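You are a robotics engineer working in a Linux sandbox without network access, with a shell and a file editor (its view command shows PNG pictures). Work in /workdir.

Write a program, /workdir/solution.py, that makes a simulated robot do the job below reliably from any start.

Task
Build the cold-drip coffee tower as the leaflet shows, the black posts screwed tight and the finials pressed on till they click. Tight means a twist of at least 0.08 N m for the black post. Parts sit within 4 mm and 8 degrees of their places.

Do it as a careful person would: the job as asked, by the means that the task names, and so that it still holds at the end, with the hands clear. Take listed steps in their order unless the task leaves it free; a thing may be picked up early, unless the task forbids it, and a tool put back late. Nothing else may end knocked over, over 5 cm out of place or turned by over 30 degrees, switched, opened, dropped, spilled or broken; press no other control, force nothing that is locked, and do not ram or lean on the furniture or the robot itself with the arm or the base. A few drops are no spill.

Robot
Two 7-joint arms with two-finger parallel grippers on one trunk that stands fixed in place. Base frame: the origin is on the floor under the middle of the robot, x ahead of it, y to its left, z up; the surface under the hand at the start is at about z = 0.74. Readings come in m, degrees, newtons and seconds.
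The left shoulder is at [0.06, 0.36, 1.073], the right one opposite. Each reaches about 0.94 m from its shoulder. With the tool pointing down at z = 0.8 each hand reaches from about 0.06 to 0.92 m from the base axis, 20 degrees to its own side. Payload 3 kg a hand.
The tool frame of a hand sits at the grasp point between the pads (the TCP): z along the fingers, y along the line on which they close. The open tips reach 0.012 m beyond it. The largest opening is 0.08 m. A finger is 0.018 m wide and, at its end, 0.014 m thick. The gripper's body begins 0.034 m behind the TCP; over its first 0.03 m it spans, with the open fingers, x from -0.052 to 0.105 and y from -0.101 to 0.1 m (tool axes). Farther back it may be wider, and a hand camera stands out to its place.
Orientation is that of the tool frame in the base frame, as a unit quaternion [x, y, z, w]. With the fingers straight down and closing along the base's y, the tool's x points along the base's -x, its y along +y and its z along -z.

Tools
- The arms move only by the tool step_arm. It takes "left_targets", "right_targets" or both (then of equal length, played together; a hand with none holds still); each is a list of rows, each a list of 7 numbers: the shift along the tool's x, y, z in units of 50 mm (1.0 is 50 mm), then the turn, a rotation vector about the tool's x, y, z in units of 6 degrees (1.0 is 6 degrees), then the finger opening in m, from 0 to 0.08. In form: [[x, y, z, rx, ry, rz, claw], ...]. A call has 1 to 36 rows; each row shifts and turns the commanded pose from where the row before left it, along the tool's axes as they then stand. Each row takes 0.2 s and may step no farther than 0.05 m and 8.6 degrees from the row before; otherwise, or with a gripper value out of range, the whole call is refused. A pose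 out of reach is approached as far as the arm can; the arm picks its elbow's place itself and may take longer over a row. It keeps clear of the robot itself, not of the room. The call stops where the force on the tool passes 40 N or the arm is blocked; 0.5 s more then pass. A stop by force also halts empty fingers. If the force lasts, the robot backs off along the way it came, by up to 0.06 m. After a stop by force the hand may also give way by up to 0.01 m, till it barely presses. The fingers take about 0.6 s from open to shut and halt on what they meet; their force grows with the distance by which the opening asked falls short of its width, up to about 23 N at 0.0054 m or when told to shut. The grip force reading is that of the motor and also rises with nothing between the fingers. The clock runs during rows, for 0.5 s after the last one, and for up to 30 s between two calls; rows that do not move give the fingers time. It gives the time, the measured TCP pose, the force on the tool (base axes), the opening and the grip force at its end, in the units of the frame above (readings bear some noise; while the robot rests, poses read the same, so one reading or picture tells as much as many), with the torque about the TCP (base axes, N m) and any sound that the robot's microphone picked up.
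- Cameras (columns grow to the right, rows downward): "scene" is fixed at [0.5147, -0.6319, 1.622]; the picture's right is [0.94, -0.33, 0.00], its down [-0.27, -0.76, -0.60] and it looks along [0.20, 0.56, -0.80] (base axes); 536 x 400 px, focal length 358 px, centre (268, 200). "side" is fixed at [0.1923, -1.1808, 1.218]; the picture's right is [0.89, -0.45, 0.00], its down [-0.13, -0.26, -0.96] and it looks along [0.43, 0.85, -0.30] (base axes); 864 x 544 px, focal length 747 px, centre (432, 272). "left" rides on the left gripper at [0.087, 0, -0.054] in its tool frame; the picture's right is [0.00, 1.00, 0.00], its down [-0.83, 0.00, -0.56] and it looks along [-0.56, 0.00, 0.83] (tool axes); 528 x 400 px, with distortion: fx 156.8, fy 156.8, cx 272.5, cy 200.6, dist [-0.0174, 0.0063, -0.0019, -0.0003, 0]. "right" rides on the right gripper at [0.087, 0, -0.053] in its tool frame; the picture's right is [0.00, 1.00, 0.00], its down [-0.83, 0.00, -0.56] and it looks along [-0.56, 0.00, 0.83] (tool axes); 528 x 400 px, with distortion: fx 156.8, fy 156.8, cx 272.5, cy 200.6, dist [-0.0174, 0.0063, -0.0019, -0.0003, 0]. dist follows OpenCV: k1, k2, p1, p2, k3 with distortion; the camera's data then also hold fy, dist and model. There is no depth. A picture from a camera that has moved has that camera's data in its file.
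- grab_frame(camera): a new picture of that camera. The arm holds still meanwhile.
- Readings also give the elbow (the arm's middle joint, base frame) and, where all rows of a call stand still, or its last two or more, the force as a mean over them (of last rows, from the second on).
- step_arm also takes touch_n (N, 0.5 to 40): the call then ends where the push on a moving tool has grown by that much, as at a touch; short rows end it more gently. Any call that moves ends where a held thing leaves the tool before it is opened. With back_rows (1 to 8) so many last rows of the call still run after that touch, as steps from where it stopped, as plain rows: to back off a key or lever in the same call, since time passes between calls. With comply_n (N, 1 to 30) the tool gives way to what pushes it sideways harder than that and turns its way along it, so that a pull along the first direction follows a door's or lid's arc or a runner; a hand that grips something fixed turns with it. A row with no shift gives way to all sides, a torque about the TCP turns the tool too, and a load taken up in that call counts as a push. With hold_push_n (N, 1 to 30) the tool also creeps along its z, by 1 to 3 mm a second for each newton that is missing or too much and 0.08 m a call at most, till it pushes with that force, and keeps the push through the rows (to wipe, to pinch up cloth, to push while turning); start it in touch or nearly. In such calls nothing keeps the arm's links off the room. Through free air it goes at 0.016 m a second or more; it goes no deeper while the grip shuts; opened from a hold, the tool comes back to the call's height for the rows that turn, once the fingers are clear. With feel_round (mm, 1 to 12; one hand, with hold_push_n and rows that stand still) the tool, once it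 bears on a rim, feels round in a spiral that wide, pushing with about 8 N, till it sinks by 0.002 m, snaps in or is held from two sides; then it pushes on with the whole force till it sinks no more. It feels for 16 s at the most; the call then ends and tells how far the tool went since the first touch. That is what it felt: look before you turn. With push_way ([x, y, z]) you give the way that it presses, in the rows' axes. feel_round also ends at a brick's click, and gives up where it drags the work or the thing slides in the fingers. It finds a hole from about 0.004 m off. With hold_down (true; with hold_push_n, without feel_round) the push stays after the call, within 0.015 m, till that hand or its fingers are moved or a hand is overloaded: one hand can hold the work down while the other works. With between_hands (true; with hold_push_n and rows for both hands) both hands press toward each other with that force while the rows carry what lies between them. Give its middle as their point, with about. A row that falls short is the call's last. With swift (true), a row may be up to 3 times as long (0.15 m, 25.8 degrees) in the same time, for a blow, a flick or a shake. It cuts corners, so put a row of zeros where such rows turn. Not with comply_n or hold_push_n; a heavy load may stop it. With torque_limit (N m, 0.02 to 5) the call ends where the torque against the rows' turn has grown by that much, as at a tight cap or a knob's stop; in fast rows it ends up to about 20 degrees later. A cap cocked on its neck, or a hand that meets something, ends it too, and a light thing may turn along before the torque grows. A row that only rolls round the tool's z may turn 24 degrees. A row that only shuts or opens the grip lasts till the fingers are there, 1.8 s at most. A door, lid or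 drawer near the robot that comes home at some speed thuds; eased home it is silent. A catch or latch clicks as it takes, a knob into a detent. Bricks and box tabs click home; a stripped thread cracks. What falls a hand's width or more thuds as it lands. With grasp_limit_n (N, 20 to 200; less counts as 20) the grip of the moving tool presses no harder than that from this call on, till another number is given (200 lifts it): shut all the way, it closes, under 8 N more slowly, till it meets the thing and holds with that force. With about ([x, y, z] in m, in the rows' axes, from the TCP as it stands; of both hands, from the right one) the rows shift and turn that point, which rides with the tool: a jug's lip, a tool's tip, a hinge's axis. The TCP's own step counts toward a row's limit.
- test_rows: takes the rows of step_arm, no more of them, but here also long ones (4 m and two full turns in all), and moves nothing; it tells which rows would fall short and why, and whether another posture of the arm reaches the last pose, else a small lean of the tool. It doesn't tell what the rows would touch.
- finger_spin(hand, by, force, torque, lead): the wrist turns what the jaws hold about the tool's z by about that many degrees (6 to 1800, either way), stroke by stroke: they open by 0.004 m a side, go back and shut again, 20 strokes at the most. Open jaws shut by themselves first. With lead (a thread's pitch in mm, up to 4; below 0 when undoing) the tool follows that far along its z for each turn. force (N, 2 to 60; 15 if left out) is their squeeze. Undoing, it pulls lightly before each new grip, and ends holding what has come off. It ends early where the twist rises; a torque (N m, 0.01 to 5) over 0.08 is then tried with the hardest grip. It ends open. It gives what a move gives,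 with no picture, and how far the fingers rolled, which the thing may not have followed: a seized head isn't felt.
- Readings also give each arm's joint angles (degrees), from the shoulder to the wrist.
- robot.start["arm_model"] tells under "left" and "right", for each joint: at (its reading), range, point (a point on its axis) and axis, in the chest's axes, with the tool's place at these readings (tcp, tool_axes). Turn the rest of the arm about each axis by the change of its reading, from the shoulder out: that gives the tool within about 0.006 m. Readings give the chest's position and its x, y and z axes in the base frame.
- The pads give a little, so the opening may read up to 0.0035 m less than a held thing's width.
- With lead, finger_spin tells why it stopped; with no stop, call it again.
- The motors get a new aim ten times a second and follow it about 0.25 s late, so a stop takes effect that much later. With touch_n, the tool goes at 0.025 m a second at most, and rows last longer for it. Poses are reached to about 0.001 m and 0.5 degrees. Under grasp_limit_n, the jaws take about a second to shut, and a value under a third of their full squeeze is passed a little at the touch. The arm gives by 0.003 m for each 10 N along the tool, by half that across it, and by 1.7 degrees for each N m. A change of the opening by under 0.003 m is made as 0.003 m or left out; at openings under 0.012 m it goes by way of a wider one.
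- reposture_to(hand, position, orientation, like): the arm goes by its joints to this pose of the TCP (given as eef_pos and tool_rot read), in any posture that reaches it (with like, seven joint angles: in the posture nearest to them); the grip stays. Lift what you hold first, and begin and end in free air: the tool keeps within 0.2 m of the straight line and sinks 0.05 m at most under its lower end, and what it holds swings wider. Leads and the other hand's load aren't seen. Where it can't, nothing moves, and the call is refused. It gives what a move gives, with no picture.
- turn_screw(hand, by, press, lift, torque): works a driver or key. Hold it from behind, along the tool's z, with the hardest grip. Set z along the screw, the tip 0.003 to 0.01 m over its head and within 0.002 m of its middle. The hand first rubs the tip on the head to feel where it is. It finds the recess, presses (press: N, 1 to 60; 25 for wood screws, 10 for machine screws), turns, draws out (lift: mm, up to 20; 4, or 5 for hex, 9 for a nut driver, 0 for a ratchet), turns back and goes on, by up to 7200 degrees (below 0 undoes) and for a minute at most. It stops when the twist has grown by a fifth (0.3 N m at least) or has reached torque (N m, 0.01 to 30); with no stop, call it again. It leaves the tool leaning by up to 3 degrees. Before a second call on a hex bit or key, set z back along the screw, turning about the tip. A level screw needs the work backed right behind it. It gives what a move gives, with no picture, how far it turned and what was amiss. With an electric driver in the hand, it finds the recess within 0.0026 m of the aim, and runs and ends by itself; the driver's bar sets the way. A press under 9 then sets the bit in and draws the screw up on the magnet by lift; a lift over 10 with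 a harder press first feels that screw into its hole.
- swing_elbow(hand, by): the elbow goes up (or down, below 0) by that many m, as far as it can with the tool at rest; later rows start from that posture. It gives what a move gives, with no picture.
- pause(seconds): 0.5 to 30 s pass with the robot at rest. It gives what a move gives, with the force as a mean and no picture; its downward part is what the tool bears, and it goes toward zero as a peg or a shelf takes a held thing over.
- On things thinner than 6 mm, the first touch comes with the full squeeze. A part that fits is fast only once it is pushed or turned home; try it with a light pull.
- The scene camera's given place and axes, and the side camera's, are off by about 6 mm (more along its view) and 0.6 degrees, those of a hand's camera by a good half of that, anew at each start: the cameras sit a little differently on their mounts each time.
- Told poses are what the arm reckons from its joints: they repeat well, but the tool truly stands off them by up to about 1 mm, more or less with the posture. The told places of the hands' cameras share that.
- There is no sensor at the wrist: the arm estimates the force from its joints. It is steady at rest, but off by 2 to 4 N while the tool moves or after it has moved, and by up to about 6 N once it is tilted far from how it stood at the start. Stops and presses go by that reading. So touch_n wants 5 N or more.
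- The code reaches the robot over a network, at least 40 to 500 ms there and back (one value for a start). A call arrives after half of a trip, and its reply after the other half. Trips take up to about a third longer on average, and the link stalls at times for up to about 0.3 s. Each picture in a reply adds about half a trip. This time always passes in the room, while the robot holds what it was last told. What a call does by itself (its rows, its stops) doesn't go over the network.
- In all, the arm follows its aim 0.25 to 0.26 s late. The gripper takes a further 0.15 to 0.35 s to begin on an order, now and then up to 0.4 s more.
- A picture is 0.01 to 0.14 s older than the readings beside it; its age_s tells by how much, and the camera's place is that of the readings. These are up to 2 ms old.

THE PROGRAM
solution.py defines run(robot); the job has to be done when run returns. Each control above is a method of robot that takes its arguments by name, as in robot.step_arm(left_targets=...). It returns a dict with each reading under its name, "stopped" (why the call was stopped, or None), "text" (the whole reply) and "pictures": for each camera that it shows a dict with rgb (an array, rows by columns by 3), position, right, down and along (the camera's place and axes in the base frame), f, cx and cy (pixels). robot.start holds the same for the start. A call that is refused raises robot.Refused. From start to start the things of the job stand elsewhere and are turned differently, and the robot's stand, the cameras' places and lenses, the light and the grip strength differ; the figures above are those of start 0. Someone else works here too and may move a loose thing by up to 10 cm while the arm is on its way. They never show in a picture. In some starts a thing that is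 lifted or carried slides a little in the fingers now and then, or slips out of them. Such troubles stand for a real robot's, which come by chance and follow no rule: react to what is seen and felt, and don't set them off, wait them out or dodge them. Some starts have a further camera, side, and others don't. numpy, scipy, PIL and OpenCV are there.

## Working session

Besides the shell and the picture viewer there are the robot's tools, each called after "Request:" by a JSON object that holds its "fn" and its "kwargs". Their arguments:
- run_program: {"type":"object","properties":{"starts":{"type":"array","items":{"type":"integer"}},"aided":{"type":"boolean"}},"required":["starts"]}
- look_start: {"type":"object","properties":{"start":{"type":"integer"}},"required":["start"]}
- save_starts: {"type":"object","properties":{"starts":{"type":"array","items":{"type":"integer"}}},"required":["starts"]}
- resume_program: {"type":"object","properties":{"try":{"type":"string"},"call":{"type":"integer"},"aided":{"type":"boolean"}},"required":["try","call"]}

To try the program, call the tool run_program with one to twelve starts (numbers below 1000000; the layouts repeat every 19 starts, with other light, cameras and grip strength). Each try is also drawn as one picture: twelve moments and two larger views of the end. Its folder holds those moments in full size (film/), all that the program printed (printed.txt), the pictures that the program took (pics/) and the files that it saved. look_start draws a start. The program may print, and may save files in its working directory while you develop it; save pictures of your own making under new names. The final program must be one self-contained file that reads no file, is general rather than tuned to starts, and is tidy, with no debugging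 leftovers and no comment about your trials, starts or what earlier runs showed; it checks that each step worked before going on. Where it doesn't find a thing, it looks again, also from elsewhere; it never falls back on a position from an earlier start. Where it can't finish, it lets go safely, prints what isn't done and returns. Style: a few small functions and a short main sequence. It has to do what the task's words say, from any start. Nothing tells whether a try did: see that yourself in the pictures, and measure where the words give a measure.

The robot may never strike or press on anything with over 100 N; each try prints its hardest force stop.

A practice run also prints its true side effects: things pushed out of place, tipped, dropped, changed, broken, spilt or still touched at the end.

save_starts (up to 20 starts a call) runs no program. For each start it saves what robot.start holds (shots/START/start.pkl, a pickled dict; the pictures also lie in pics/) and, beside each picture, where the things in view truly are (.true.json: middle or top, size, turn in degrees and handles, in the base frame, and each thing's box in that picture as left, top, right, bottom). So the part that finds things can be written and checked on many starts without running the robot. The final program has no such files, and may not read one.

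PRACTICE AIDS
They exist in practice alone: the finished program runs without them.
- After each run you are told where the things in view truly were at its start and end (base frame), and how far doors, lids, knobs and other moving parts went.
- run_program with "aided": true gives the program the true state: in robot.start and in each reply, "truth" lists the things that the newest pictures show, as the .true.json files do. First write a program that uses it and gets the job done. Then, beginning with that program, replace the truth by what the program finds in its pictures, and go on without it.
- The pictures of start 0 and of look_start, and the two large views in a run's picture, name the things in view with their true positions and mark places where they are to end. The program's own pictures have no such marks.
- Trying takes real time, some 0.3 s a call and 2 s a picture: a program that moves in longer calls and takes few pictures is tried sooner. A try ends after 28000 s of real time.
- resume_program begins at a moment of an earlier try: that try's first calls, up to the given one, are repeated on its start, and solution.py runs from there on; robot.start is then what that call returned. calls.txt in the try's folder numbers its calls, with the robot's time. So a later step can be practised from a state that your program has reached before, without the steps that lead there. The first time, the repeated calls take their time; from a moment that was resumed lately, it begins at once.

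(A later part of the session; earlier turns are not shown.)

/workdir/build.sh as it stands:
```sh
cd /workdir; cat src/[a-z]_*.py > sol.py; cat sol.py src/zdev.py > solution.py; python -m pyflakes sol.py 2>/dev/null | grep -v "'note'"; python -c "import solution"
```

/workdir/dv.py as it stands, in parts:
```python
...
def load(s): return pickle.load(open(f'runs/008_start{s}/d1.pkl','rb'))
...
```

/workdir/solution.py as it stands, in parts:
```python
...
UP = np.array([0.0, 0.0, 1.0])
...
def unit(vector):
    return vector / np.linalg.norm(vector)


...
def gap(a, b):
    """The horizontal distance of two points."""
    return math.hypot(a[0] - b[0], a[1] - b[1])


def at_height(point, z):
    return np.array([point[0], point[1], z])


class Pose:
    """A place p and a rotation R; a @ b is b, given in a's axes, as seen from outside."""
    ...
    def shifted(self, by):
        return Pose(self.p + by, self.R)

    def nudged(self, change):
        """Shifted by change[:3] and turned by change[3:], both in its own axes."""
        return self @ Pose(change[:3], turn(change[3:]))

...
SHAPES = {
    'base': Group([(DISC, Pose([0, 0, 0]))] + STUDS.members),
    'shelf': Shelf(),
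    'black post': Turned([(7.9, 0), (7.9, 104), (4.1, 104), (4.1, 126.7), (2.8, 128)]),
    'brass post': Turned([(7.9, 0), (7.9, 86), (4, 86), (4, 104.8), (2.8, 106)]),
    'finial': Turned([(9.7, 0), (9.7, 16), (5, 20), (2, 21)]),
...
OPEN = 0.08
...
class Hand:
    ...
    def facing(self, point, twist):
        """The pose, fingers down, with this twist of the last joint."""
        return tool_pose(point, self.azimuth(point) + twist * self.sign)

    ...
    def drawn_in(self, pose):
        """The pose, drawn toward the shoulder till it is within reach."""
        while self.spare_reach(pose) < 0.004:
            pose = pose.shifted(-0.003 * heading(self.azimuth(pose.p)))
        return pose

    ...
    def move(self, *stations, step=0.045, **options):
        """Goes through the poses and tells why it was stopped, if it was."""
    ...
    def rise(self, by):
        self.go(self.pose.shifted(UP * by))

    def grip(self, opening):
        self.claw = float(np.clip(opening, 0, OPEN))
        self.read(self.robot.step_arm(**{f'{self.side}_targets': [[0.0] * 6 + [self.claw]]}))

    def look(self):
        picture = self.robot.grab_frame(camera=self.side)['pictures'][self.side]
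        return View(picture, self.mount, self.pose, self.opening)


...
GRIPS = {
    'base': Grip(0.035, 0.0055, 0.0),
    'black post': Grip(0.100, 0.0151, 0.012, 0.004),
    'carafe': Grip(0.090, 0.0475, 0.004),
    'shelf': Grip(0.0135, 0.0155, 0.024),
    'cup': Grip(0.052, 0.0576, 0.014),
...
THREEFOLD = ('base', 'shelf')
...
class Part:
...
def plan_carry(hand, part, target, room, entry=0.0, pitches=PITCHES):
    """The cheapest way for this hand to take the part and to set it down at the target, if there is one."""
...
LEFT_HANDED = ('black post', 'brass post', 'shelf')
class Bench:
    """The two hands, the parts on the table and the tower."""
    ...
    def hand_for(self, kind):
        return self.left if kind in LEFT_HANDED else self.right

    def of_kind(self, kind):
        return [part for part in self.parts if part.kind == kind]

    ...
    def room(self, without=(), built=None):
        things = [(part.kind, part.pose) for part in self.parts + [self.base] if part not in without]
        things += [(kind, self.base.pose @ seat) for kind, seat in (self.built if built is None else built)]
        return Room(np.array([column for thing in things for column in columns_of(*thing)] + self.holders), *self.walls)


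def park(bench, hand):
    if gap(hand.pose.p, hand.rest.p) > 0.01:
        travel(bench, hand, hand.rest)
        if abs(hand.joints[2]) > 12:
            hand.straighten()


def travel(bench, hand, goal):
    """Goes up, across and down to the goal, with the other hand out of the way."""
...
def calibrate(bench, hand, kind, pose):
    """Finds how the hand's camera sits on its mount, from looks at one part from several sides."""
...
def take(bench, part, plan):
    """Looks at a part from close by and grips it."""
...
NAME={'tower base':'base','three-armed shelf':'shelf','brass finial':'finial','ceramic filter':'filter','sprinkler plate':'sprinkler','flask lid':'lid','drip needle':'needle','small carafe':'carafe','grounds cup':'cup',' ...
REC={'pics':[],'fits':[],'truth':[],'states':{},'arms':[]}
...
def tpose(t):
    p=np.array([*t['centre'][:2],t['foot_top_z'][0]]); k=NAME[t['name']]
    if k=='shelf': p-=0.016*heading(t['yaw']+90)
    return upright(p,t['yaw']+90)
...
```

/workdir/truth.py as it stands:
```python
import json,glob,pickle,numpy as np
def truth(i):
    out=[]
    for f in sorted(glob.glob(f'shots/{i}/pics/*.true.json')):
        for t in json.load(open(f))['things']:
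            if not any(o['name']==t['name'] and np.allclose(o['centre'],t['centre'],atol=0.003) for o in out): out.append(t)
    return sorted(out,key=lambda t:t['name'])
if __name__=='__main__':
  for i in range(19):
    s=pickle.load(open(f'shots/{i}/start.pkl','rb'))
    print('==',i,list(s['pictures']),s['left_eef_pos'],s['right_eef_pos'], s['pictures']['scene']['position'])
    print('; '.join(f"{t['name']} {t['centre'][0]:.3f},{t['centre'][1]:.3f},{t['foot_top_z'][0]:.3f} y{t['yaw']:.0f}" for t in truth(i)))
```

```bash
cd /workdir && cat src/g_job.py
```

```text
# ---------------------------------------------------------------- the bench

def seats(kind, z, corners=False):
    return [(kind, pose) for _, pose in on_corners(None, z * MM)] if corners else [(kind, Pose(UP * z * MM))]


STEPS = (seats('black post', 20, True) + seats('carafe', 20) + seats('shelf', 124) + seats('cup', 120)
         + seats('filter', 123) + seats('sprinkler', 174) + seats('brass post', 134, True) + seats('shelf', 220)
         + seats('finial', 231, True) + seats('flask', 216) + seats('lid', 306) + seats('needle', 215))
LEFT_HANDED = ('black post', 'brass post', 'shelf')


class Bench:
    """The two hands, the parts on the table and the tower."""

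    def __init__(self, robot):
        self.robot = robot
        self.left, self.right = Hand(robot, 'left'), Hand(robot, 'right')
        self.parts, self.built, self.holders = [], [], []
        self.base = self.edges = self.walls = None

    def hand_for(self, kind):
        return self.left if kind in LEFT_HANDED else self.right

    def of_kind(self, kind):
        return [part for part in self.parts if part.kind == kind]

    def tower(self):
        return Group(SHAPES['base'].members + [(SHAPES[kind], seat) for kind, seat in self.built])

    def room(self, without=(), built=None):
        things = [(part.kind, part.pose) for part in self.parts + [self.base] if part not in without]
        things += [(kind, self.base.pose @ seat) for kind, seat in (self.built if built is None else built)]
        return Room(np.array([column for thing in things for column in columns_of(*thing)] + self.holders), *self.walls)


def park(bench, hand):
    if gap(hand.pose.p, hand.rest.p) > 0.01:
        travel(bench, hand, hand.rest)
        if abs(hand.joints[2]) > 12:
            hand.straighten()


def travel(bench, hand, goal):
    """Goes up, across and down to the goal, with the other hand out of the way."""
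    if goal is not hand.rest:
        park(bench, bench.left if hand is bench.right else bench.right)
    hang = 0.015 if hand.load is None else SHAPES[hand.load.kind].height + 0.008
    height = travel_height(hand.pose.p, goal.p, bench.room().columns, hang) if bench.base else 1.0
    up, over = (Pose(at_height(pose.p, max(height, pose.p[2])), pose.R) for pose in (hand.pose, goal))
    hand.go(*map(hand.drawn_in, [up, *hand.between(up, over, 0.042)]), goal)


# ---------------------------------------------------------------- finding the parts

def calibrate(bench, hand, kind, pose):
    """Finds how the hand's camera sits on its mount, from looks at one part from several sides."""
    views = []
    for twist, z in ((75, 1.0), (75, 0.91), (-5, 0.91), (-85, 0.91), (-165, 0.91)):
        high = hand.drawn_in(hand.facing(at_height(pose.p, 1.0), twist))
        hand.go(Pose(at_height(high.p, z), high.R)) if views else travel(bench, hand, high)
        views.append(hand.look())
    pose = measure(kind, pose.p, views, 0.01).pose
    result = fit(SHAPES[kind], pose, views, [0.005, 0.005, 0.0003, 0, 0, 3], (8, 6, 4, 3, 2, 2, 2),
                 [0.003, 0.003, 0.004, 0.5, 0.5, 0.5])
    if result.support < 0.5:
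        raise Trouble(f'the {hand.side} camera does not show the {kind} clearly')
    hand.mount = hand.mount @ result.camera
    return views


def survey(bench):
    """Looks the table over, calibrates the hand cameras on the way and finds the parts."""
    everything, low, high = [], (0.3, -0.8), (1.04, 0.62)
    for hand, kind, stations in (
            (bench.right, 'base', ((0.53, -0.52, 0), (0.76, -0.52, 60), (0.76, -0.3, 120), (0.53, -0.3, 0),
                                   (0.53, -0.08, 0), (0.74, -0.08, 120))),
            (bench.left, 'shelf', ((0.53, 0.36, 0), (0.76, 0.38, -90), (0.76, 0.14, -120), (0.53, 0.12, 0)))):
        views = []
        for x, y, yaw in stations:
            travel(bench, hand, tool_pose([x, y, 1.0], yaw))
            views.append(hand.look())
        chart = Map(views, low, high)
        bench.edges = bench.edges or chart.table_edges()
        found = search(chart, kind, 1, [], bench.edges)
        if not found:
            raise Trouble(f'no {kind} is to be seen')
        views += calibrate(bench, hand, kind, found[0])
        for view in views:
            view.camera = told_camera(view.picture) @ hand.mount
        everything += views
    chart = Map(everything, low, high)
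    for kind, count in COUNTS.items():
        others = [(part.kind, part.pose) for part in bench.parts]
        bench.parts += [Part(kind, pose) for pose in search(chart, kind, count, others, bench.edges)]
    bench.base = bench.parts.pop(0)
    bench.holders = [(*part.pose.p[:2], 0.035, TABLE + RACK) for part in bench.parts if part.kind in RACKED]
    bench.walls = bench.edges[0] + 0.45, max(part.pose.p[1] for part in bench.parts) + 0.11


def find_again(bench, kind, near):
    """Looks all round a place for a part that is missing."""
    hand = min(bench.left, bench.right, key=lambda hand: gap(hand.shoulder, near))
    views = []
    for twist in (-110, 0, 110):
        goal = tool_pose(at_height(near, 0.95), hand.azimuth(near) + (twist - 45) * hand.sign)
        height = max(0.95, travel_height(near, near, bench.room().columns, 0.015))
        travel(bench, hand, hand.drawn_in(Pose(at_height(near, height), goal.R)))
        views.append(hand.look())
    others = [(part.kind, part.pose) for part in bench.parts + [bench.base]]
    found = search(Map(views, near - 0.25, near + 0.25), kind, 1, others, bench.edges)
    note('again', kind, [pose.p for pose in found])
    if not found:
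        raise Lost(f'the {kind} is not to be found')
    bench.parts.append(Part(kind, found[0]))


class Lost(Exception):
    """The job cannot go on."""


class Missing(Trouble):
    def __init__(self, kind, near, what):
        super().__init__(f'the {kind} {what}')
        self.kind, self.near = kind, near


# ---------------------------------------------------------------- taking and setting down

def take(bench, part, plan):
    """Looks at a part from close by and grips it."""
    hand, shape, grip = plan.hand, SHAPES[part.kind], GRIPS[part.kind]
    tool_on_part = part.pose.inverse() @ plan.take
    hand.claw = OPEN
    travel(bench, hand, hand.drawn_in(plan.take.shifted(UP * (shape.height - grip.height + 0.035))))
    result = fit(shape, part.pose, [hand.look()], [0.005, 0.005, 0, 0, 0, 3 * (part.kind in THREEFOLD)])
    note('take', part.kind, result, part.pose)
    if result.support < 0.3:
        bench.parts = [other for other in bench.parts if other is not part]
        raise Missing(part.kind, part.pose.p, 'is not where it was')
    part.pose = result.pose
    tool = part.pose @ tool_on_part
    hand.claw = min(OPEN, grip.width + (0.012 if part.kind == 'base' else 0.018))
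    hand.go(tool.shifted(UP * (shape.height - grip.height + 0.017)))
    if hand.move(tool, step=0.005, touch_n=10):
        raise Trouble(f'the fingers met something at the {part.kind}')
    hand.grip(0)
    if abs(hand.opening - grip.width) > 0.003:
        raise Trouble(f'the {part.kind} is not between the fingers')
    hand.load = Part(part.kind, hand.pose.inverse() @ part.pose)


def carry(bench, part, plan, lift):
    """Takes a part to a little over where the plan puts it, and measures how it sits in the hand."""
    hand = plan.hand
    take(bench, part, plan)
    bench.parts.remove(part)
    hand.move(hand.pose.shifted(UP * 0.03), step=0.015)
    travel(bench, hand, hand.drawn_in(plan.put.shifted(UP * lift + 0.012 * heading(tool_yaw(plan.put)))))
    view = hand.look()
    if hand.opening < GRIPS[part.kind].width - 0.004:
        hand.load = None
        raise Missing(part.kind, hand.pose.p, 'has slipped out of the fingers')
    along_fingers = upright(hand.pose.p, tool_yaw(hand.pose))
    inside = along_fingers.inverse() @ hand.pose @ hand.load.pose
    result = fit(Group([(SHAPES[part.kind], inside)]), along_fingers, [view],
                 [0.002, 0.002, 0.001, 0.3, 1, 2 * (part.kind == 'shelf')])
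    held = result.pose @ inside
    note('held', part.kind, result, along_fingers, held)
    hand.load.pose = hand.pose.inverse() @ held
    view.cover([held.apply(hull) for hull in SHAPES[part.kind].hulls()])
    return view


def tool_for(hand, target):
    """The tool pose nearest to the present one that sets the held part upright at the target."""
    held = hand.pose @ hand.load.pose
    spin = wrap(held.yaw - target.yaw, 120) if hand.load.kind == 'shelf' else 0
    return upright(target.p, held.yaw - spin) @ hand.load.pose.inverse()


def lower(hand, tool, entry):
    """Feels its way down from entry over the tool pose, and tells how far over it the hand stopped."""
    hand.go(tool.shifted(UP * (entry + 0.004)))
    hand.move(tool.shifted(-UP * 0.004), step=0.0025, touch_n=8)
    return hand.pose.p[2] - tool.p[2]


def let_go(hand):
    kind, hand.load = hand.load.kind, None
    hand.grip(GRIPS[kind].width + (0.005 if kind == 'filter' else 0.012))
    hand.rise(SHAPES[kind].height - GRIPS[kind].height + 0.035)


def free_spots(bench, part, keep_clear):
    """Places from which a part's hand can later take it straight from above, the best first."""
    shoulder, radius = bench.hand_for(part.kind).shoulder, SHAPES[part.kind].radius
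    room, (front, right, _) = bench.room([part]), bench.edges
    spots = []
    for spot in grid_around(part.pose.p, 0.6, 0.02):
        if (front + radius + 0.02 < spot[0] < front + 0.4 - radius and right + 0.04 < spot[1] - radius
                and spot[1] + radius < room.left - 0.1 and 0.35 < gap(spot, shoulder) < 0.77):
            free = np.min(np.hypot(*(room.columns[:, :2] - spot[:2]).T) - room.columns[:, 2]) - radius
            tower = keep_clear[1] if keep_clear else bench.base.pose.p
            shadow = distances(tower[None], shoulder, spot)[0]
            if free > 0.02 and not (keep_clear and distances(spot[None], *keep_clear)[0] < 0.11 + radius):
                spots.append((gap(spot, part.pose.p) + 10 * max(0, 0.06 - free) + 20 * max(0, 0.19 - shadow), spot))
    return sorted(spots, key=lambda entry: entry[0])


def move_aside(bench, part, keep_clear=()):
    """Sets a part down on a better spot, off the stretch keep_clear."""
    room, plans = bench.room([part]), []
    for cost, spot in free_spots(bench, part, keep_clear):
        if len(plans) < 12 and all(gap(spot, target.p) > 0.04 for _, target in plans):
            for hand in (bench.left, bench.right):
                plan = plan_carry(hand, part, Pose(spot, part.pose.R), room)
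                plans.append((plan._replace(cost=plan.cost + cost), Pose(spot, part.pose.R)))
    plan, target = min(plans, key=lambda entry: entry[0].cost, default=(NO_PLAN, None))
    if plan.take is None:
        raise Lost(f'there is no way to move the {part.kind}')
    note('aside', part.kind, plan)
    carry(bench, part, plan, 0.02)
    height = lower(plan.hand, tool_for(plan.hand, target), 0.004)
    note('down', part.kind, plan.hand, height)
    part.pose = upright(target.p, (plan.hand.pose @ plan.hand.load.pose).yaw * (part.kind == 'shelf'))
    bench.parts.append(part)
    let_go(plan.hand)


# ---------------------------------------------------------------- making room

def within_reach(bench, pose, margin):
    """Whether the left hand can screw on all posts, and the right hand fill the tower, at this pose."""
    studs = [pose.apply(POST_CIRCLE * heading(corner)) for corner in CORNERS]
    return (max(gap(stud, bench.left.shoulder) for stud in studs) < 0.795 - margin
            and gap(pose.p, bench.right.shoulder) < 0.78 - margin)


def in_the_way(bench, site, margin=0.015):
    return [part for part in bench.parts
            if any(distances(np.array([column]), bench.base.pose.p, site)[0] < DISC.radius + column[2] + margin
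                   for column in columns_of(part.kind, part.pose) + [(*part.pose.p[:2], 0.03, 0)] * (part.kind in RACKED))]


def choose_site(bench):
    """The nearest place for the base within both hands' reach, with the fewest things in the way."""
    sites = []
    for site in grid_around(bench.base.pose.p, 0.24, 0.01):
        if (0.66 < gap(site, bench.left.shoulder) < 0.725 and gap(site, bench.right.shoulder) < 0.76
                and site[0] > bench.edges[0] + 0.11):
            blocking = in_the_way(bench, site)
            near = [part for part in bench.parts if gap(part.pose.p, site) < 0.15]
            sites.append((gap(site, bench.base.pose.p) + 0.01 * len(near)
                          + sum(9 if part.kind in RACKED else 0.04 for part in blocking), site))
    return min(sites, key=lambda entry: entry[0])[1]


def slide_base(bench, site):
    """Draws the base to the site by a stud, if possible by one that leads the way."""
    base = bench.base
    shift, room, plans = site - base.pose.p, bench.room([base]), []
    for hand, corner, yaw in itertools.product((bench.left, bench.right), CORNERS, range(0, 360, 15)):
        arm = base.pose.R @ heading(corner)
        ends = [tool_pose(base.pose.p + POST_CIRCLE * arm + UP * GRIPS['base'].height + way, yaw) for way in (0, shift)]
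        if all(hand.reaches(end) for end in ends):
            cost = max(awkwardness(hand, ends[0].shifted(share * shift), room) for share in (0, 0.33, 0.67, 1))
            plans.append(Plan(cost + 20 * (np.linalg.norm(shift) - arm @ shift), hand, *ends))
    if not plans:
        raise Lost('the base is out of reach')
    plan = min(plans, key=lambda plan: plan.cost)
    note('slide', 'base', plan)
    take(bench, base, plan)
    plan.hand.move(plan.hand.pose.shifted(shift), step=0.005, touch_n=20)
    note('slid', 'base', plan.hand, 0)
    base.pose = plan.hand.pose @ plan.hand.load.pose
    let_go(plan.hand)
    plan.hand.claw = OPEN
    views = []
    for _ in range(2):
        travel(bench, plan.hand, plan.hand.drawn_in(tool_pose(
            at_height(base.pose.p, 0.9), plan.hand.azimuth(base.pose.p) - 90 * len(views) * plan.hand.sign)))
        views.append(plan.hand.look())
    result = fit(SHAPES['base'], search(Map(views, site - 0.2, site + 0.2), 'base', 1, [], bench.edges)[0], views,
                 [0.003, 0.003, 0, 0, 0, 3])
    note('after', 'base', result, base.pose)
    base.pose = result.pose


def bring_base_near(bench):
    for _ in range(8):
        if within_reach(bench, bench.base.pose, 0):
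            return
        site = choose_site(bench)
        blocking = in_the_way(bench, site)
        if blocking:
            move_aside(bench, max(blocking, key=lambda part: SHAPES[part.kind].height), (bench.base.pose.p, site))
        else:
            slide_base(bench, site)
    raise Lost('the base does not get within reach')


def room_at(bench, number, part):
    """What will stand round the part at a later step."""
    done = {kind for kind, _ in STEPS[:number]} - {kind for kind, _ in STEPS[number:]}
    return bench.room([part] + [other for other in bench.parts if other.kind in done], STEPS[:number])


def plan_step(bench, part, number):
    kind, seat = STEPS[number]
    return plan_carry(bench.hand_for(kind), part, bench.base.pose @ seat, room_at(bench, number, part),
                      GRIPS[kind].entry, [0] if kind in UPRIGHT_ONLY else PITCHES[:4])


def assign(bench, kind, now):
    """Which of the like parts serves best for which of the steps to come: (step, part, plan) for each."""
    numbers = [number for number in range(now, len(STEPS)) if STEPS[number][0] == kind]
    plans = {(number, part): plan_step(bench, part, number) for number in numbers for part in bench.of_kind(kind)}
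    pairs = min((list(zip(numbers, order)) for order in itertools.permutations(bench.of_kind(kind))),
                key=lambda pairs: sum(min(plans[pair].cost, 99) * 0.9 ** rank for rank, pair in enumerate(pairs)))
    return [(*pair, plans[pair]) for pair in pairs]


def taking_cost(bench, part, number):
    room = room_at(bench, number, part)
    return min(plan_carry(hand, part, None, room).cost for hand in (bench.left, bench.right))


def schedule_moves(bench):
    """Marks the parts that had better be moved before the growing tower gets in their way."""
    for kind in set(dict(STEPS)) - set(RACKED):
        for turn_comes, part, plan in assign(bench, kind, 0):
            if plan.cost > FAIR:
                costs = [taking_cost(bench, part, number) for number in range(turn_comes + 1)]
                if min(costs) < plan.cost - 2:
                    part.move_before = max(number for number, cost in enumerate(costs) if cost < min(costs) + 0.2)


def tidy_up(bench, number):
    for part in [part for part in bench.parts if part.move_before == number]:
        move_aside(bench, part)
        part.move_before = -1


# ---------------------------------------------------------------- building

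SEARCH = np.array([(0, 0), (-1.8, 0), (1.8, 0), (0, 1.8), (0, -1.8), (-3.5, 0), (3.5, 0)]) * MM


def follow_tower(bench, view):
    result = fit(bench.tower(), bench.base.pose, [view], [0.004, 0.004, 0, 0, 0, 3])
    note('tower', 'base', result, bench.base.pose)
    bench.base.pose = result.pose


def seat_part(hand, target):
    """Lowers the held part onto its seat, trying a little to each side where it catches."""
    grip = GRIPS[hand.load.kind]
    tool = tool_for(hand, target)
    for x, y in SEARCH:
        height = lower(hand, tool.shifted(turn(UP * tool_yaw(tool)) @ [x, y, 0]), grip.entry)
        note('down', hand.load.kind, hand, height)
        if height < (grip.rest + grip.entry) / 2 and height < grip.rest + 0.004:
            return
        hand.move(Pose(at_height(hand.pose.p, tool.p[2] + grip.entry + 0.004), tool.R), step=0.005)
    raise Lost(f'the {hand.load.kind} does not go into its place')


def screw_tight(bench, hand, seat):
    if hand.pose.lean < 178:
        post = hand.load
        let_go(hand)
        hand.go(tool_pose(seat.apply(UP * 0.15), tool_yaw(hand.pose)))
        hand.move(tool_pose(seat.apply(UP * 0.104), tool_yaw(hand.pose)), step=0.005, touch_n=10)
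        hand.grip(0)
        hand.load = post
    for _ in range(4):
        if hand.read(bench.robot.finger_spin(hand=hand.side, by=1800, force=20, torque=0.12, lead=1)):
            return
    raise Lost('the black post does not get tight')


def press_finial(hand, top):
    """Presses with the shut fingertips till the finial clicks."""
    tool = Pose(top - 0.012 * hand.pose.R[:, 2], hand.pose.R)
    hand.grip(0)
    for force in (24, 30, 36):
        hand.go(tool.shifted(UP * 0.006))
        hand.move(tool.shifted(-UP * 0.012), step=0.001, touch_n=force)
        note('pressed', hand.heard, hand, hand.pose.p[2] - tool.p[2])
        if 'snap' in hand.heard:
            return hand.go(tool.shifted(UP * 0.025))
    raise Lost('the finial does not click')


def install(bench, number):
    kind, seat = STEPS[number]
    _, part, plan = assign(bench, kind, number)[0]
    note('plan', kind, plan)
    if plan.cost > FAIR and kind not in RACKED and taking_cost(bench, part, number) < plan.cost - 2:
        move_aside(bench, part)
        plan = plan_step(bench, part, number)
        note('plan', kind, plan)
    hand = plan.hand
    follow_tower(bench, carry(bench, part, plan, GRIPS[kind].entry + 0.012))
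    hand.heard = ''
    seat_part(hand, bench.base.pose @ seat)
    if kind == 'black post':
        screw_tight(bench, hand, bench.base.pose @ seat)
    top = (hand.pose @ hand.load.pose).apply(UP * SHAPES[kind].height)
    let_go(hand)
    bench.built.append((kind, seat))
    if kind == 'finial':
        press_finial(hand, top)
    hand.grip(OPEN)
    follow_tower(bench, hand.look())


def persist(bench, action, *arguments):
    for _ in range(3):
        try:
            return action(bench, *arguments)
        except Missing as trouble:
            print(trouble)
            for hand in (bench.left, bench.right):
                hand.claw = OPEN
            find_again(bench, trouble.kind, trouble.near)
    raise Lost('too many tries')


def run(robot):
    bench = Bench(robot)
    survey(bench)
    note('survey', '', bench)
    persist(bench, bring_base_near)
    schedule_moves(bench)
    for number in range(len(STEPS)):
        persist(bench, tidy_up, number)
        persist(bench, install, number)
    for hand in (bench.left, bench.right):
        park(bench, hand)
```

```bash
cd /workdir
cat dv.py mont.py; cat fake.py | head -80; python - <<'E'
import pickle,cv2,numpy as np
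ims=[]
for r,n in(('011_start59',1),('011_start63',27),('011_start70',34),('011_start63',39)):
    R=pickle.load(open(f'runs/{r}/rec.pkl','rb')); ims.append(cv2.imdecode(R['pics'][n]['rgb'],1)[...,::-1])
cv2.imwrite('pics/a.png',np.vstack([np.hstack(ims[:2]),np.hstack(ims[2:])]))
E
```

```text
from sol import *
from mont import mont
import pickle,time
np.set_printoptions(precision=2,suppress=True,linewidth=170)
STARTS=(19,20,21,22,23,24,25,29,30,32)
NAME={'tower base':'base','three-armed shelf':'shelf','brass finial':'finial','ceramic filter':'filter','sprinkler plate':'sprinkler','flask lid':'lid','drip needle':'needle','small carafe':'carafe','grounds cup':'cup','water flask':'flask','black post':'black post','brass post':'brass post'}
def load(s): return pickle.load(open(f'runs/008_start{s}/d1.pkl','rb'))
def tpose(t):
    p=np.array([*t['centre'][:2],t['foot_top_z'][0]]); k=NAME[t['name']]
    if k=='shelf': p-=0.016*heading(t['yaw']+90)
    return upright(p,t['yaw']+90)
def view(c,fix=None):
    return View(c,fix or Pose([0,0,0]),Pose(*c['tool']),c['open'])
def overlay(v,items,half=None,z=5,gain=1.0,cam=None,size=400):
    cam=cam or v.camera
    uvs=[]
    for shape,pose in items:
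        o=shape.outline(pose.inverse().apply(cam.p)); uvs.append(v.project(pose.apply(o.points),cam))
    uv=np.vstack(uvs); c=(uv.min(0)+uv.max(0))/2; half=half or np.ptp(uv,axis=0).max()/2+8
    z=size/2/half
    M=np.array([[z,0,size/2-z*c[0]],[0,z,size/2-z*c[1]]])
    im=cv2.warpAffine(np.clip(np.clip(v.rgb[...,::-1],0,9)**0.8*200*gain,0,255).astype(np.uint8),M,(size,size),flags=cv2.INTER_CUBIC)
    for (u,w),s in zip(uv,v.sees(uv)): cv2.circle(im,(int(round((u*z+M[0,2])*8)),int(round((w*z+M[1,2])*8))),8,(0,255,0) if s else (0,0,255),-1,cv2.LINE_AA,3)
    return im
CAMPLAY=np.array([3*MM,3*MM,4*MM,.5,.5,.5])
def calib(p,T,side):
    vs=[view(c) for k,c in p.items() if k[:2]=='c'+side]
    t=[t for t in T if t['name']=='tower base'][0] if side=='R' else sorted([t for t in T if t['name']=='three-armed shelf'],key=lambda t:t['centre'][0])[0]
    f=fit(SHAPES[NAME[t['name']]],tpose(t),vs,[5*MM,5*MM,.3*MM,0,0,3],(8,6,4,3,2,2,2),CAMPLAY)
    return f,tpose(t),vs,SHAPES[NAME[t['name']]]
ALL=dict(SHAPES,DISC=DISC,STUD=STUD)
def unkey(k): return Group([(unkey(s),Pose(*p)) for s,p in k]) if isinstance(k,list) else ALL[k]
class Rec:
    def __init__(s,run):
        import glob
        s.R=pickle.load(open(glob.glob(f'runs/{run}*/rec.pkl')[-1],'rb')); s.pics=s.R['pics']
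        s.fits=[(n,pickle.loads(k),Pose(*a),Pose(*b),sup) for n,k,a,b,sup in s.R['fits']]
    def pic(s,n): return dict(s.pics[n],rgb=cv2.imdecode(s.pics[n]['rgb'],1))
    def view(s,n,mount=None):
        c=s.pic(n); return View(c,mount or Pose(*c['mount']),Pose(*c['tool']),c['open'])
    def show(s,n,i=0,**kw):
        f=[f for f in s.fits if f[0]==n][i]; return overlay(s.view(n),[(unkey(f[1]),f[3])],**kw)
import cv2,numpy as np,sys
def mont(ims,cols,out,labels=None):
    h=max(i.shape[0] for i in ims); w=max(i.shape[1] for i in ims)
    rows=(len(ims)+cols-1)//cols
    M=np.zeros((rows*h,cols*w,3),np.uint8)
    for k,i in enumerate(ims):
        if i.ndim==2: i=cv2.cvtColor(i,cv2.COLOR_GRAY2BGR)
        M[k//cols*h:k//cols*h+i.shape[0],k%cols*w:k%cols*w+i.shape[1]]=i
        if labels: cv2.putText(M,str(labels[k]),(k%cols*w+3,k//cols*h+14),0,0.45,(0,255,255),1)
    cv2.imwrite(out,M)
# kinematic dry run of the planner on known layouts, no pictures
import sol, sys, pickle, time
from dv import *
from truth import truth
np.set_printoptions(precision=0,suppress=True)
class Fake:
    Refused=ValueError
    def __init__(s,start):
        s.start=dict(start); s.rep=dict(start); s.t=0
    def step_arm(s,touch_n=None,**kw):
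        (k,rows),=kw.items(); side=k.split('_')[0]; assert 1<=len(rows)<=36
        P=Pose(s.rep[side+'_eef_pos'],Rotation.from_quat(s.rep[side+'_tool_rot']).as_matrix())
        for r in rows:
            assert np.linalg.norm(r[:3])<=1 and np.linalg.norm(r[3:6])*6<=8.6,r
            P=P@Pose(np.array(r[:3])*.05,turn(np.array(r[3:6])*6)); s.check(side,P,r[6])
        s.t+=.2*len(rows)+.8
        s.rep=dict(s.rep,**{side+'_eef_pos':P.p,side+'_tool_rot':Rotation.from_matrix(P.R).as_quat(),side+'_opening':rows[-1][6]})
        return s.rep
    def check(s,side,P,op):
        h=getattr(s.b,side); c=clearance(h,P,s.b.room([s.cur])._replace(back=9,left=9))
        if h.spare_reach(P)<0.002 or abs(h.twist(P))>160 or c<0.003: k=s.cur.kind if s.cur else ''; s.bad[k]=np.minimum(s.bad.get(k,99),[h.spare_reach(P)*1e3,160-abs(h.twist(P)),c*1e3])
def take(bench,part,plan):
    h=plan.hand; F=bench.robot; sol.travel(bench,h,h.drawn_in(plan.take.shifted(UP*(SHAPES[part.kind].height-GRIPS[part.kind].height+.035)))); F.cur=part; h.go(plan.take); h.load=Part(part.kind,h.pose.inverse()@part.pose)
def carry(bench,part,plan,lift):
    h=plan.hand; take(bench,part,plan); bench.parts.remove(part); h.rise(.03); sol.travel(bench,h,h.drawn_in(plan.put.shifted(UP*lift+0.012*heading(tool_yaw(plan.put)))))
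def lower(h,tool,e): h.go(tool); return 0
_slide=sol.slide_base
def note(tag,kind,*a):
    if a and isinstance(a[0],Plan):
        p=a[0]
        if tag!='plan' or p.cost>2.2: LOG.append('%s %s %.1f%s'%(tag,kind,p.cost,(' p%.0f'%(180-p.put.lean) if p.put else '')+(' %s%.0fmm'%(p.hand.side[0],gap(p.put.p,p.take.p)*1e3) if tag!='plan' else '')))
sol.take=take; sol.carry=carry; sol.lower=lower; sol.note=note; sol.follow_tower=lambda *a:0; sol.screw_tight=lambda *a:0; sol.press_finial=lambda *a:0; Hand.look=lambda s:0
sol.Map=lambda *a:0; sol.search=lambda *a:[B.base.pose]; sol.fit=lambda sh,p,*a:Fit(p,1,None)
FRONT={0:.48,1:.49,2:.49,3:.39,4:.44,5:.38,6:.48,10:.49,11:.49,13:.38}
import os
def layout(i,rng):
    T=truth(i); parts=[Part(NAME[t['name']],tpose(t) if NAME[t['name']] in THREEFOLD else Pose(tpose(t).p)) for t in T]
    bl=sorted([p for p in parts if p.kind=='black post'],key=lambda p:p.pose.p[0]); parts.append(Part('black post',Pose(2*bl[1].pose.p-bl[0].pose.p)))
    front=FRONT.get(i,min(p.pose.p[0] for p in parts)-.04)
    while sum(p.kind=='finial' for p in parts)<3:
        q=np.array([front+rng.uniform(.05,.38),rng.uniform(-.55,-.05),.74])
        if all(gap(q,p.pose.p)>CORES[p.kind]+.05+.04*(p.kind=='shelf') for p in parts): parts.append(Part('finial',Pose(q)))
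    return parts,front
RAD={'base':.084,'shelf':.077,'carafe':.038,'flask':.036,'cup':.029,'sprinkler':.029,'lid':.028,'filter':.02,'finial':.01,'needle':.027}
def random_layout(rng):
  while True:
    front=rng.uniform(.38,.49); b=np.array([front+rng.uniform(.2,.32),rng.uniform(-.2,.055),.74])
    parts=[Part('base',upright(b,rng.uniform(0,360)))]; c=b+[rng.uniform(-.12,.08),rng.uniform(.35,.44),.012]; R=upright(c,rng.uniform(-30,10))
    parts+=[Part(k,Pose(R.apply([x,y,0]))) for k,y in(('brass post',-.026),('black post',.026)) for x in(-.06,0,.06)]
    for k,n in COUNTS.items():
        if k in('base','brass post','black post'): continue
        for _ in range(n):
            for t in range(200):
                y=rng.uniform(0,.3) if k=='shelf' else rng.uniform(-.29,-.15) if k=='needle' else rng.uniform(-.5,.15)
                q=np.array([b[0]+rng.uniform(-.16,.08) if k=='needle' else front+rng.uniform(.045,.42),b[1]+y,.74])
                if all(gap(q,p.pose.p)>RAD.get(p.kind,.025)+RAD[k]+.022+.02*(p.kind=='base') for p in parts) and gap(q,(.06,.36 if k=='shelf' else -.36))<(.83 if k=='shelf' else .89):
                    parts.append(Part(k,upright(q+UP*.012*(k=='needle'),rng.uniform(0,360)*(k=='shelf')))); break
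    if len(parts)==19: return parts,front
if __name__=='__main__':
  for i in map(int,sys.argv[1:]):
    rng=np.random.default_rng(i); LOG=[]; t0=time.time()
    parts,front=layout(i%19,rng) if i<1000 else random_layout(rng)
    F=Fake(pickle.load(open(f'shots/{i%19}/start.pkl','rb'))); B=F.b=Bench(F); F.cur=None; F.bad={}
    B.base=[p for p in parts if p.kind=='base'][0]; B.parts=[p for p in parts if p is not B.base]; B.edges=(front,min(p.pose.p[1] for p in parts)-.1,.6)
    B.holders=[(*p.pose.p[:2],.035,.752) for p in B.parts if p.kind in RACKED]; B.walls=front+.45,max(p.pose.p[1] for p in parts)+.11
    try:
        sol.bring_base_near(B); sol.schedule_moves(B)
        for n in range(len(STEPS)): sol.tidy_up(B,n); sol.install(B,n)
    except Exception as e:
        import traceback; LOG.append('EXC %r %s'%(e,traceback.format_exc().split('\n')[-4:-2]))
    print(i,'%.0fs cpu%.0f'%(F.t,time.time()-t0),'; '.join(LOG),F.bad or '',flush=True)
```

View /workdir/pics/a.png

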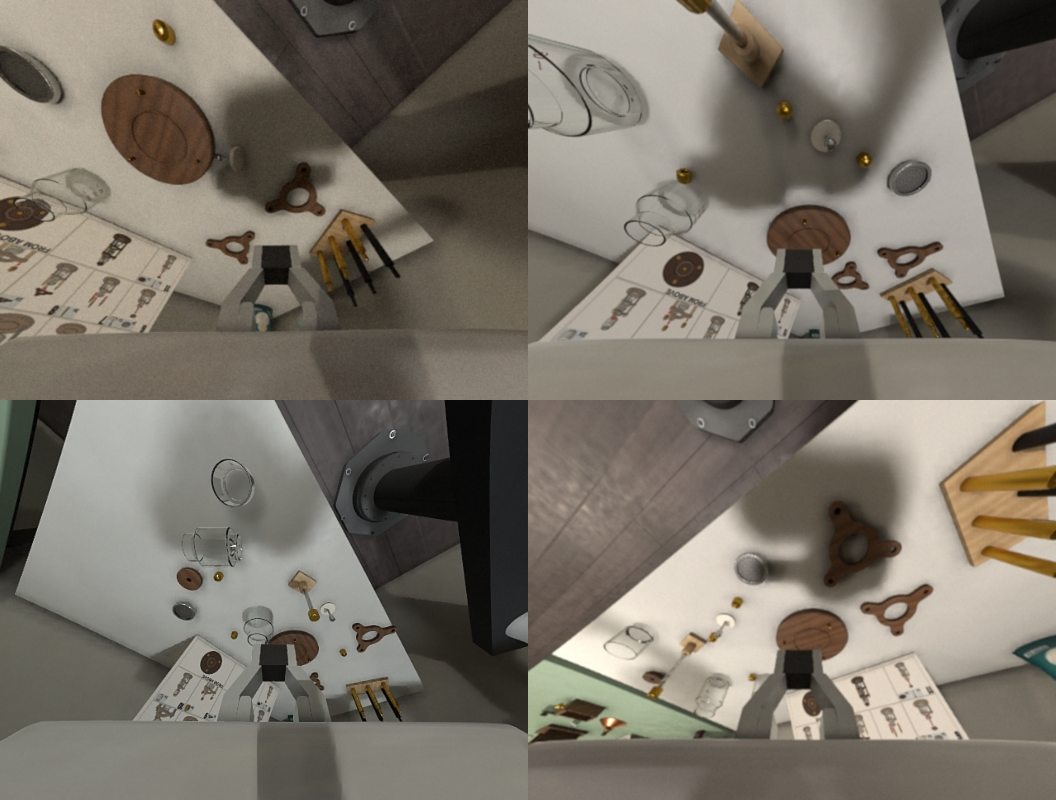

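```bash
cd /workdir && cat > src/xexp2.py <<'E'

def _run(robot):
    bench=Bench(robot); rng=np.random.default_rng(int(robot.start['right_eef_pos'][0]*1e4)+int(robot.start['pictures']['scene']['rgb'].sum())%1000)
    def things(): return [Part(NAME[t['name']],tpose(t) if NAME[t['name']] in THREEFOLD else Pose(tpose(t).p)) for t in robot.truth if t['name'] in NAME]
    P=things(); bench.base=[p for p in P if p.kind=='base'][0]; bench.parts=[p for p in P if p is not bench.base]
    bl=sorted(bench.of_kind('black post'),key=lambda p:p.pose.p[0]); bench.holders=[(*(2*bl[1].pose.p-bl[0].pose.p)[:2],.008,.88)]
    bench.walls=max(p.pose.p[0] for p in P)+.04,.55
    calibrate(bench,bench.right,'base',bench.base.pose); calibrate(bench,bench.left,'shelf',min(bench.of_kind('shelf'),key=lambda p:p.pose.p[0]).pose)
    REC['drops']=[]
    def true(kind,near):
        c=[t for t in robot.truth if NAME.get(t['name'])==kind]
        return min(c,key=lambda t:gap(t['centre'],near)) if c else None
    order=[p for p in bench.parts if p.kind!='shelf']; rng.shuffle(order)
    for part in sorted(order,key=lambda p:(p.kind in LEFT_HANDED,p.kind=='brass post')):
      try:
        hand=bench.hand_for(part.kind); g=GRIPS[part.kind]
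        plan=plan_carry(hand,part,None,bench.room([part]),0,[0])
        if plan.cost>2: continue
        hand.claw=min(OPEN,g.width+.02); travel(bench,hand,plan.take.shifted(UP*(SHAPES[part.kind].height-g.height+.03))); hand.look()
        t=true(part.kind,part.pose.p)
        if t is None or gap(tpose(t).p,part.pose.p)>.008 or t['tilt']>2: print('not there',part.kind,t and (t['centre'],t['tilt'])); continue
        before=list(robot.truth)
        tool=plan.take.shifted(at_height(tpose(t).p-part.pose.p,0))
        if hand.move(tool,step=.01,touch_n=10): hand.rise(.1); continue
        hand.grip(0); hand.move(tool.shifted(UP*.03),step=.015)
        h=rng.uniform(.06,.24); way=unit(at_height(bench.base.pose.p-tool.p,0)); side=rng.random()<.35
        if side: h=max(h,.16)
        top=hand.drawn_in(tool.shifted(UP*h+way*side*rng.uniform(.02,.15)).nudged([0,0,0,*rng.normal(0,3,2),0]))
        hand.move(tool.shifted(UP*.04),top); hand.claw=OPEN
        hand.move(hand.drawn_in(top.shifted(way*.1 if side else UP*.06)),step=.025 if side else .015)
        bench.parts.remove(part); n0=len(REC['pics'])
        for twist in (-130,-20,90):
            travel(bench,hand,hand.drawn_in(hand.facing(at_height(part.pose.p,.97),twist))); hand.look()
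        c=[t for t in robot.truth if NAME.get(t['name'])==part.kind and not any(b['name']==t['name'] and np.allclose(b['centre'],t['centre'],atol=.003) for b in before)]
        t=c[0] if c else None
        print('DROP',part.kind,'h %.0f side %d'%(h*1e3,side),t and ('moved %.0f tilt %s z %s'%(gap(t['centre'],part.pose.p)*1e3,t['tilt'],t['foot_top_z'])),hand.heard,'pics',n0); hand.heard=''
        if t and t['centre'][2]>.7:
            for twist in (-70,20):
                travel(bench,hand,hand.drawn_in(hand.facing(at_height(t['centre'],.91),twist))); hand.look()
            bench.parts.append(Part(part.kind,Pose([*t['centre'][:2],t['foot_top_z'][1]-SHAPES[part.kind].height])))
        REC['drops'].append(dict(kind=part.kind,origin=part.pose.p,truth=t,pics=(n0,len(REC['pics'])),all=list(robot.truth)))
      except Trouble as e:
        print('trouble',e); hand.claw=OPEN; hand.move(hand.drawn_in(hand.pose.shifted(UP*.1)))
        if part in bench.parts: pass
      if abs(hand.joints[2])>30: park(bench,hand)
E
sh build.sh; cat src/xexp2.py >> solution.py; python - <<'E'
import pickle
R=pickle.load(open('/workdir/runs/011_start59/rec.pkl','rb'))
for t in R['pics'][1]['truth']:
    if t['tilt']>2: print(t)
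E
```

```text
{'name': 'ceramic filter', 'centre': [0.64, 0.07, 0.753], 'size': [0.041, 0.041, 0.049], 'yaw': 86.0, 'tilt': 108, 'foot_top_z': [0.722, 0.785]}
```

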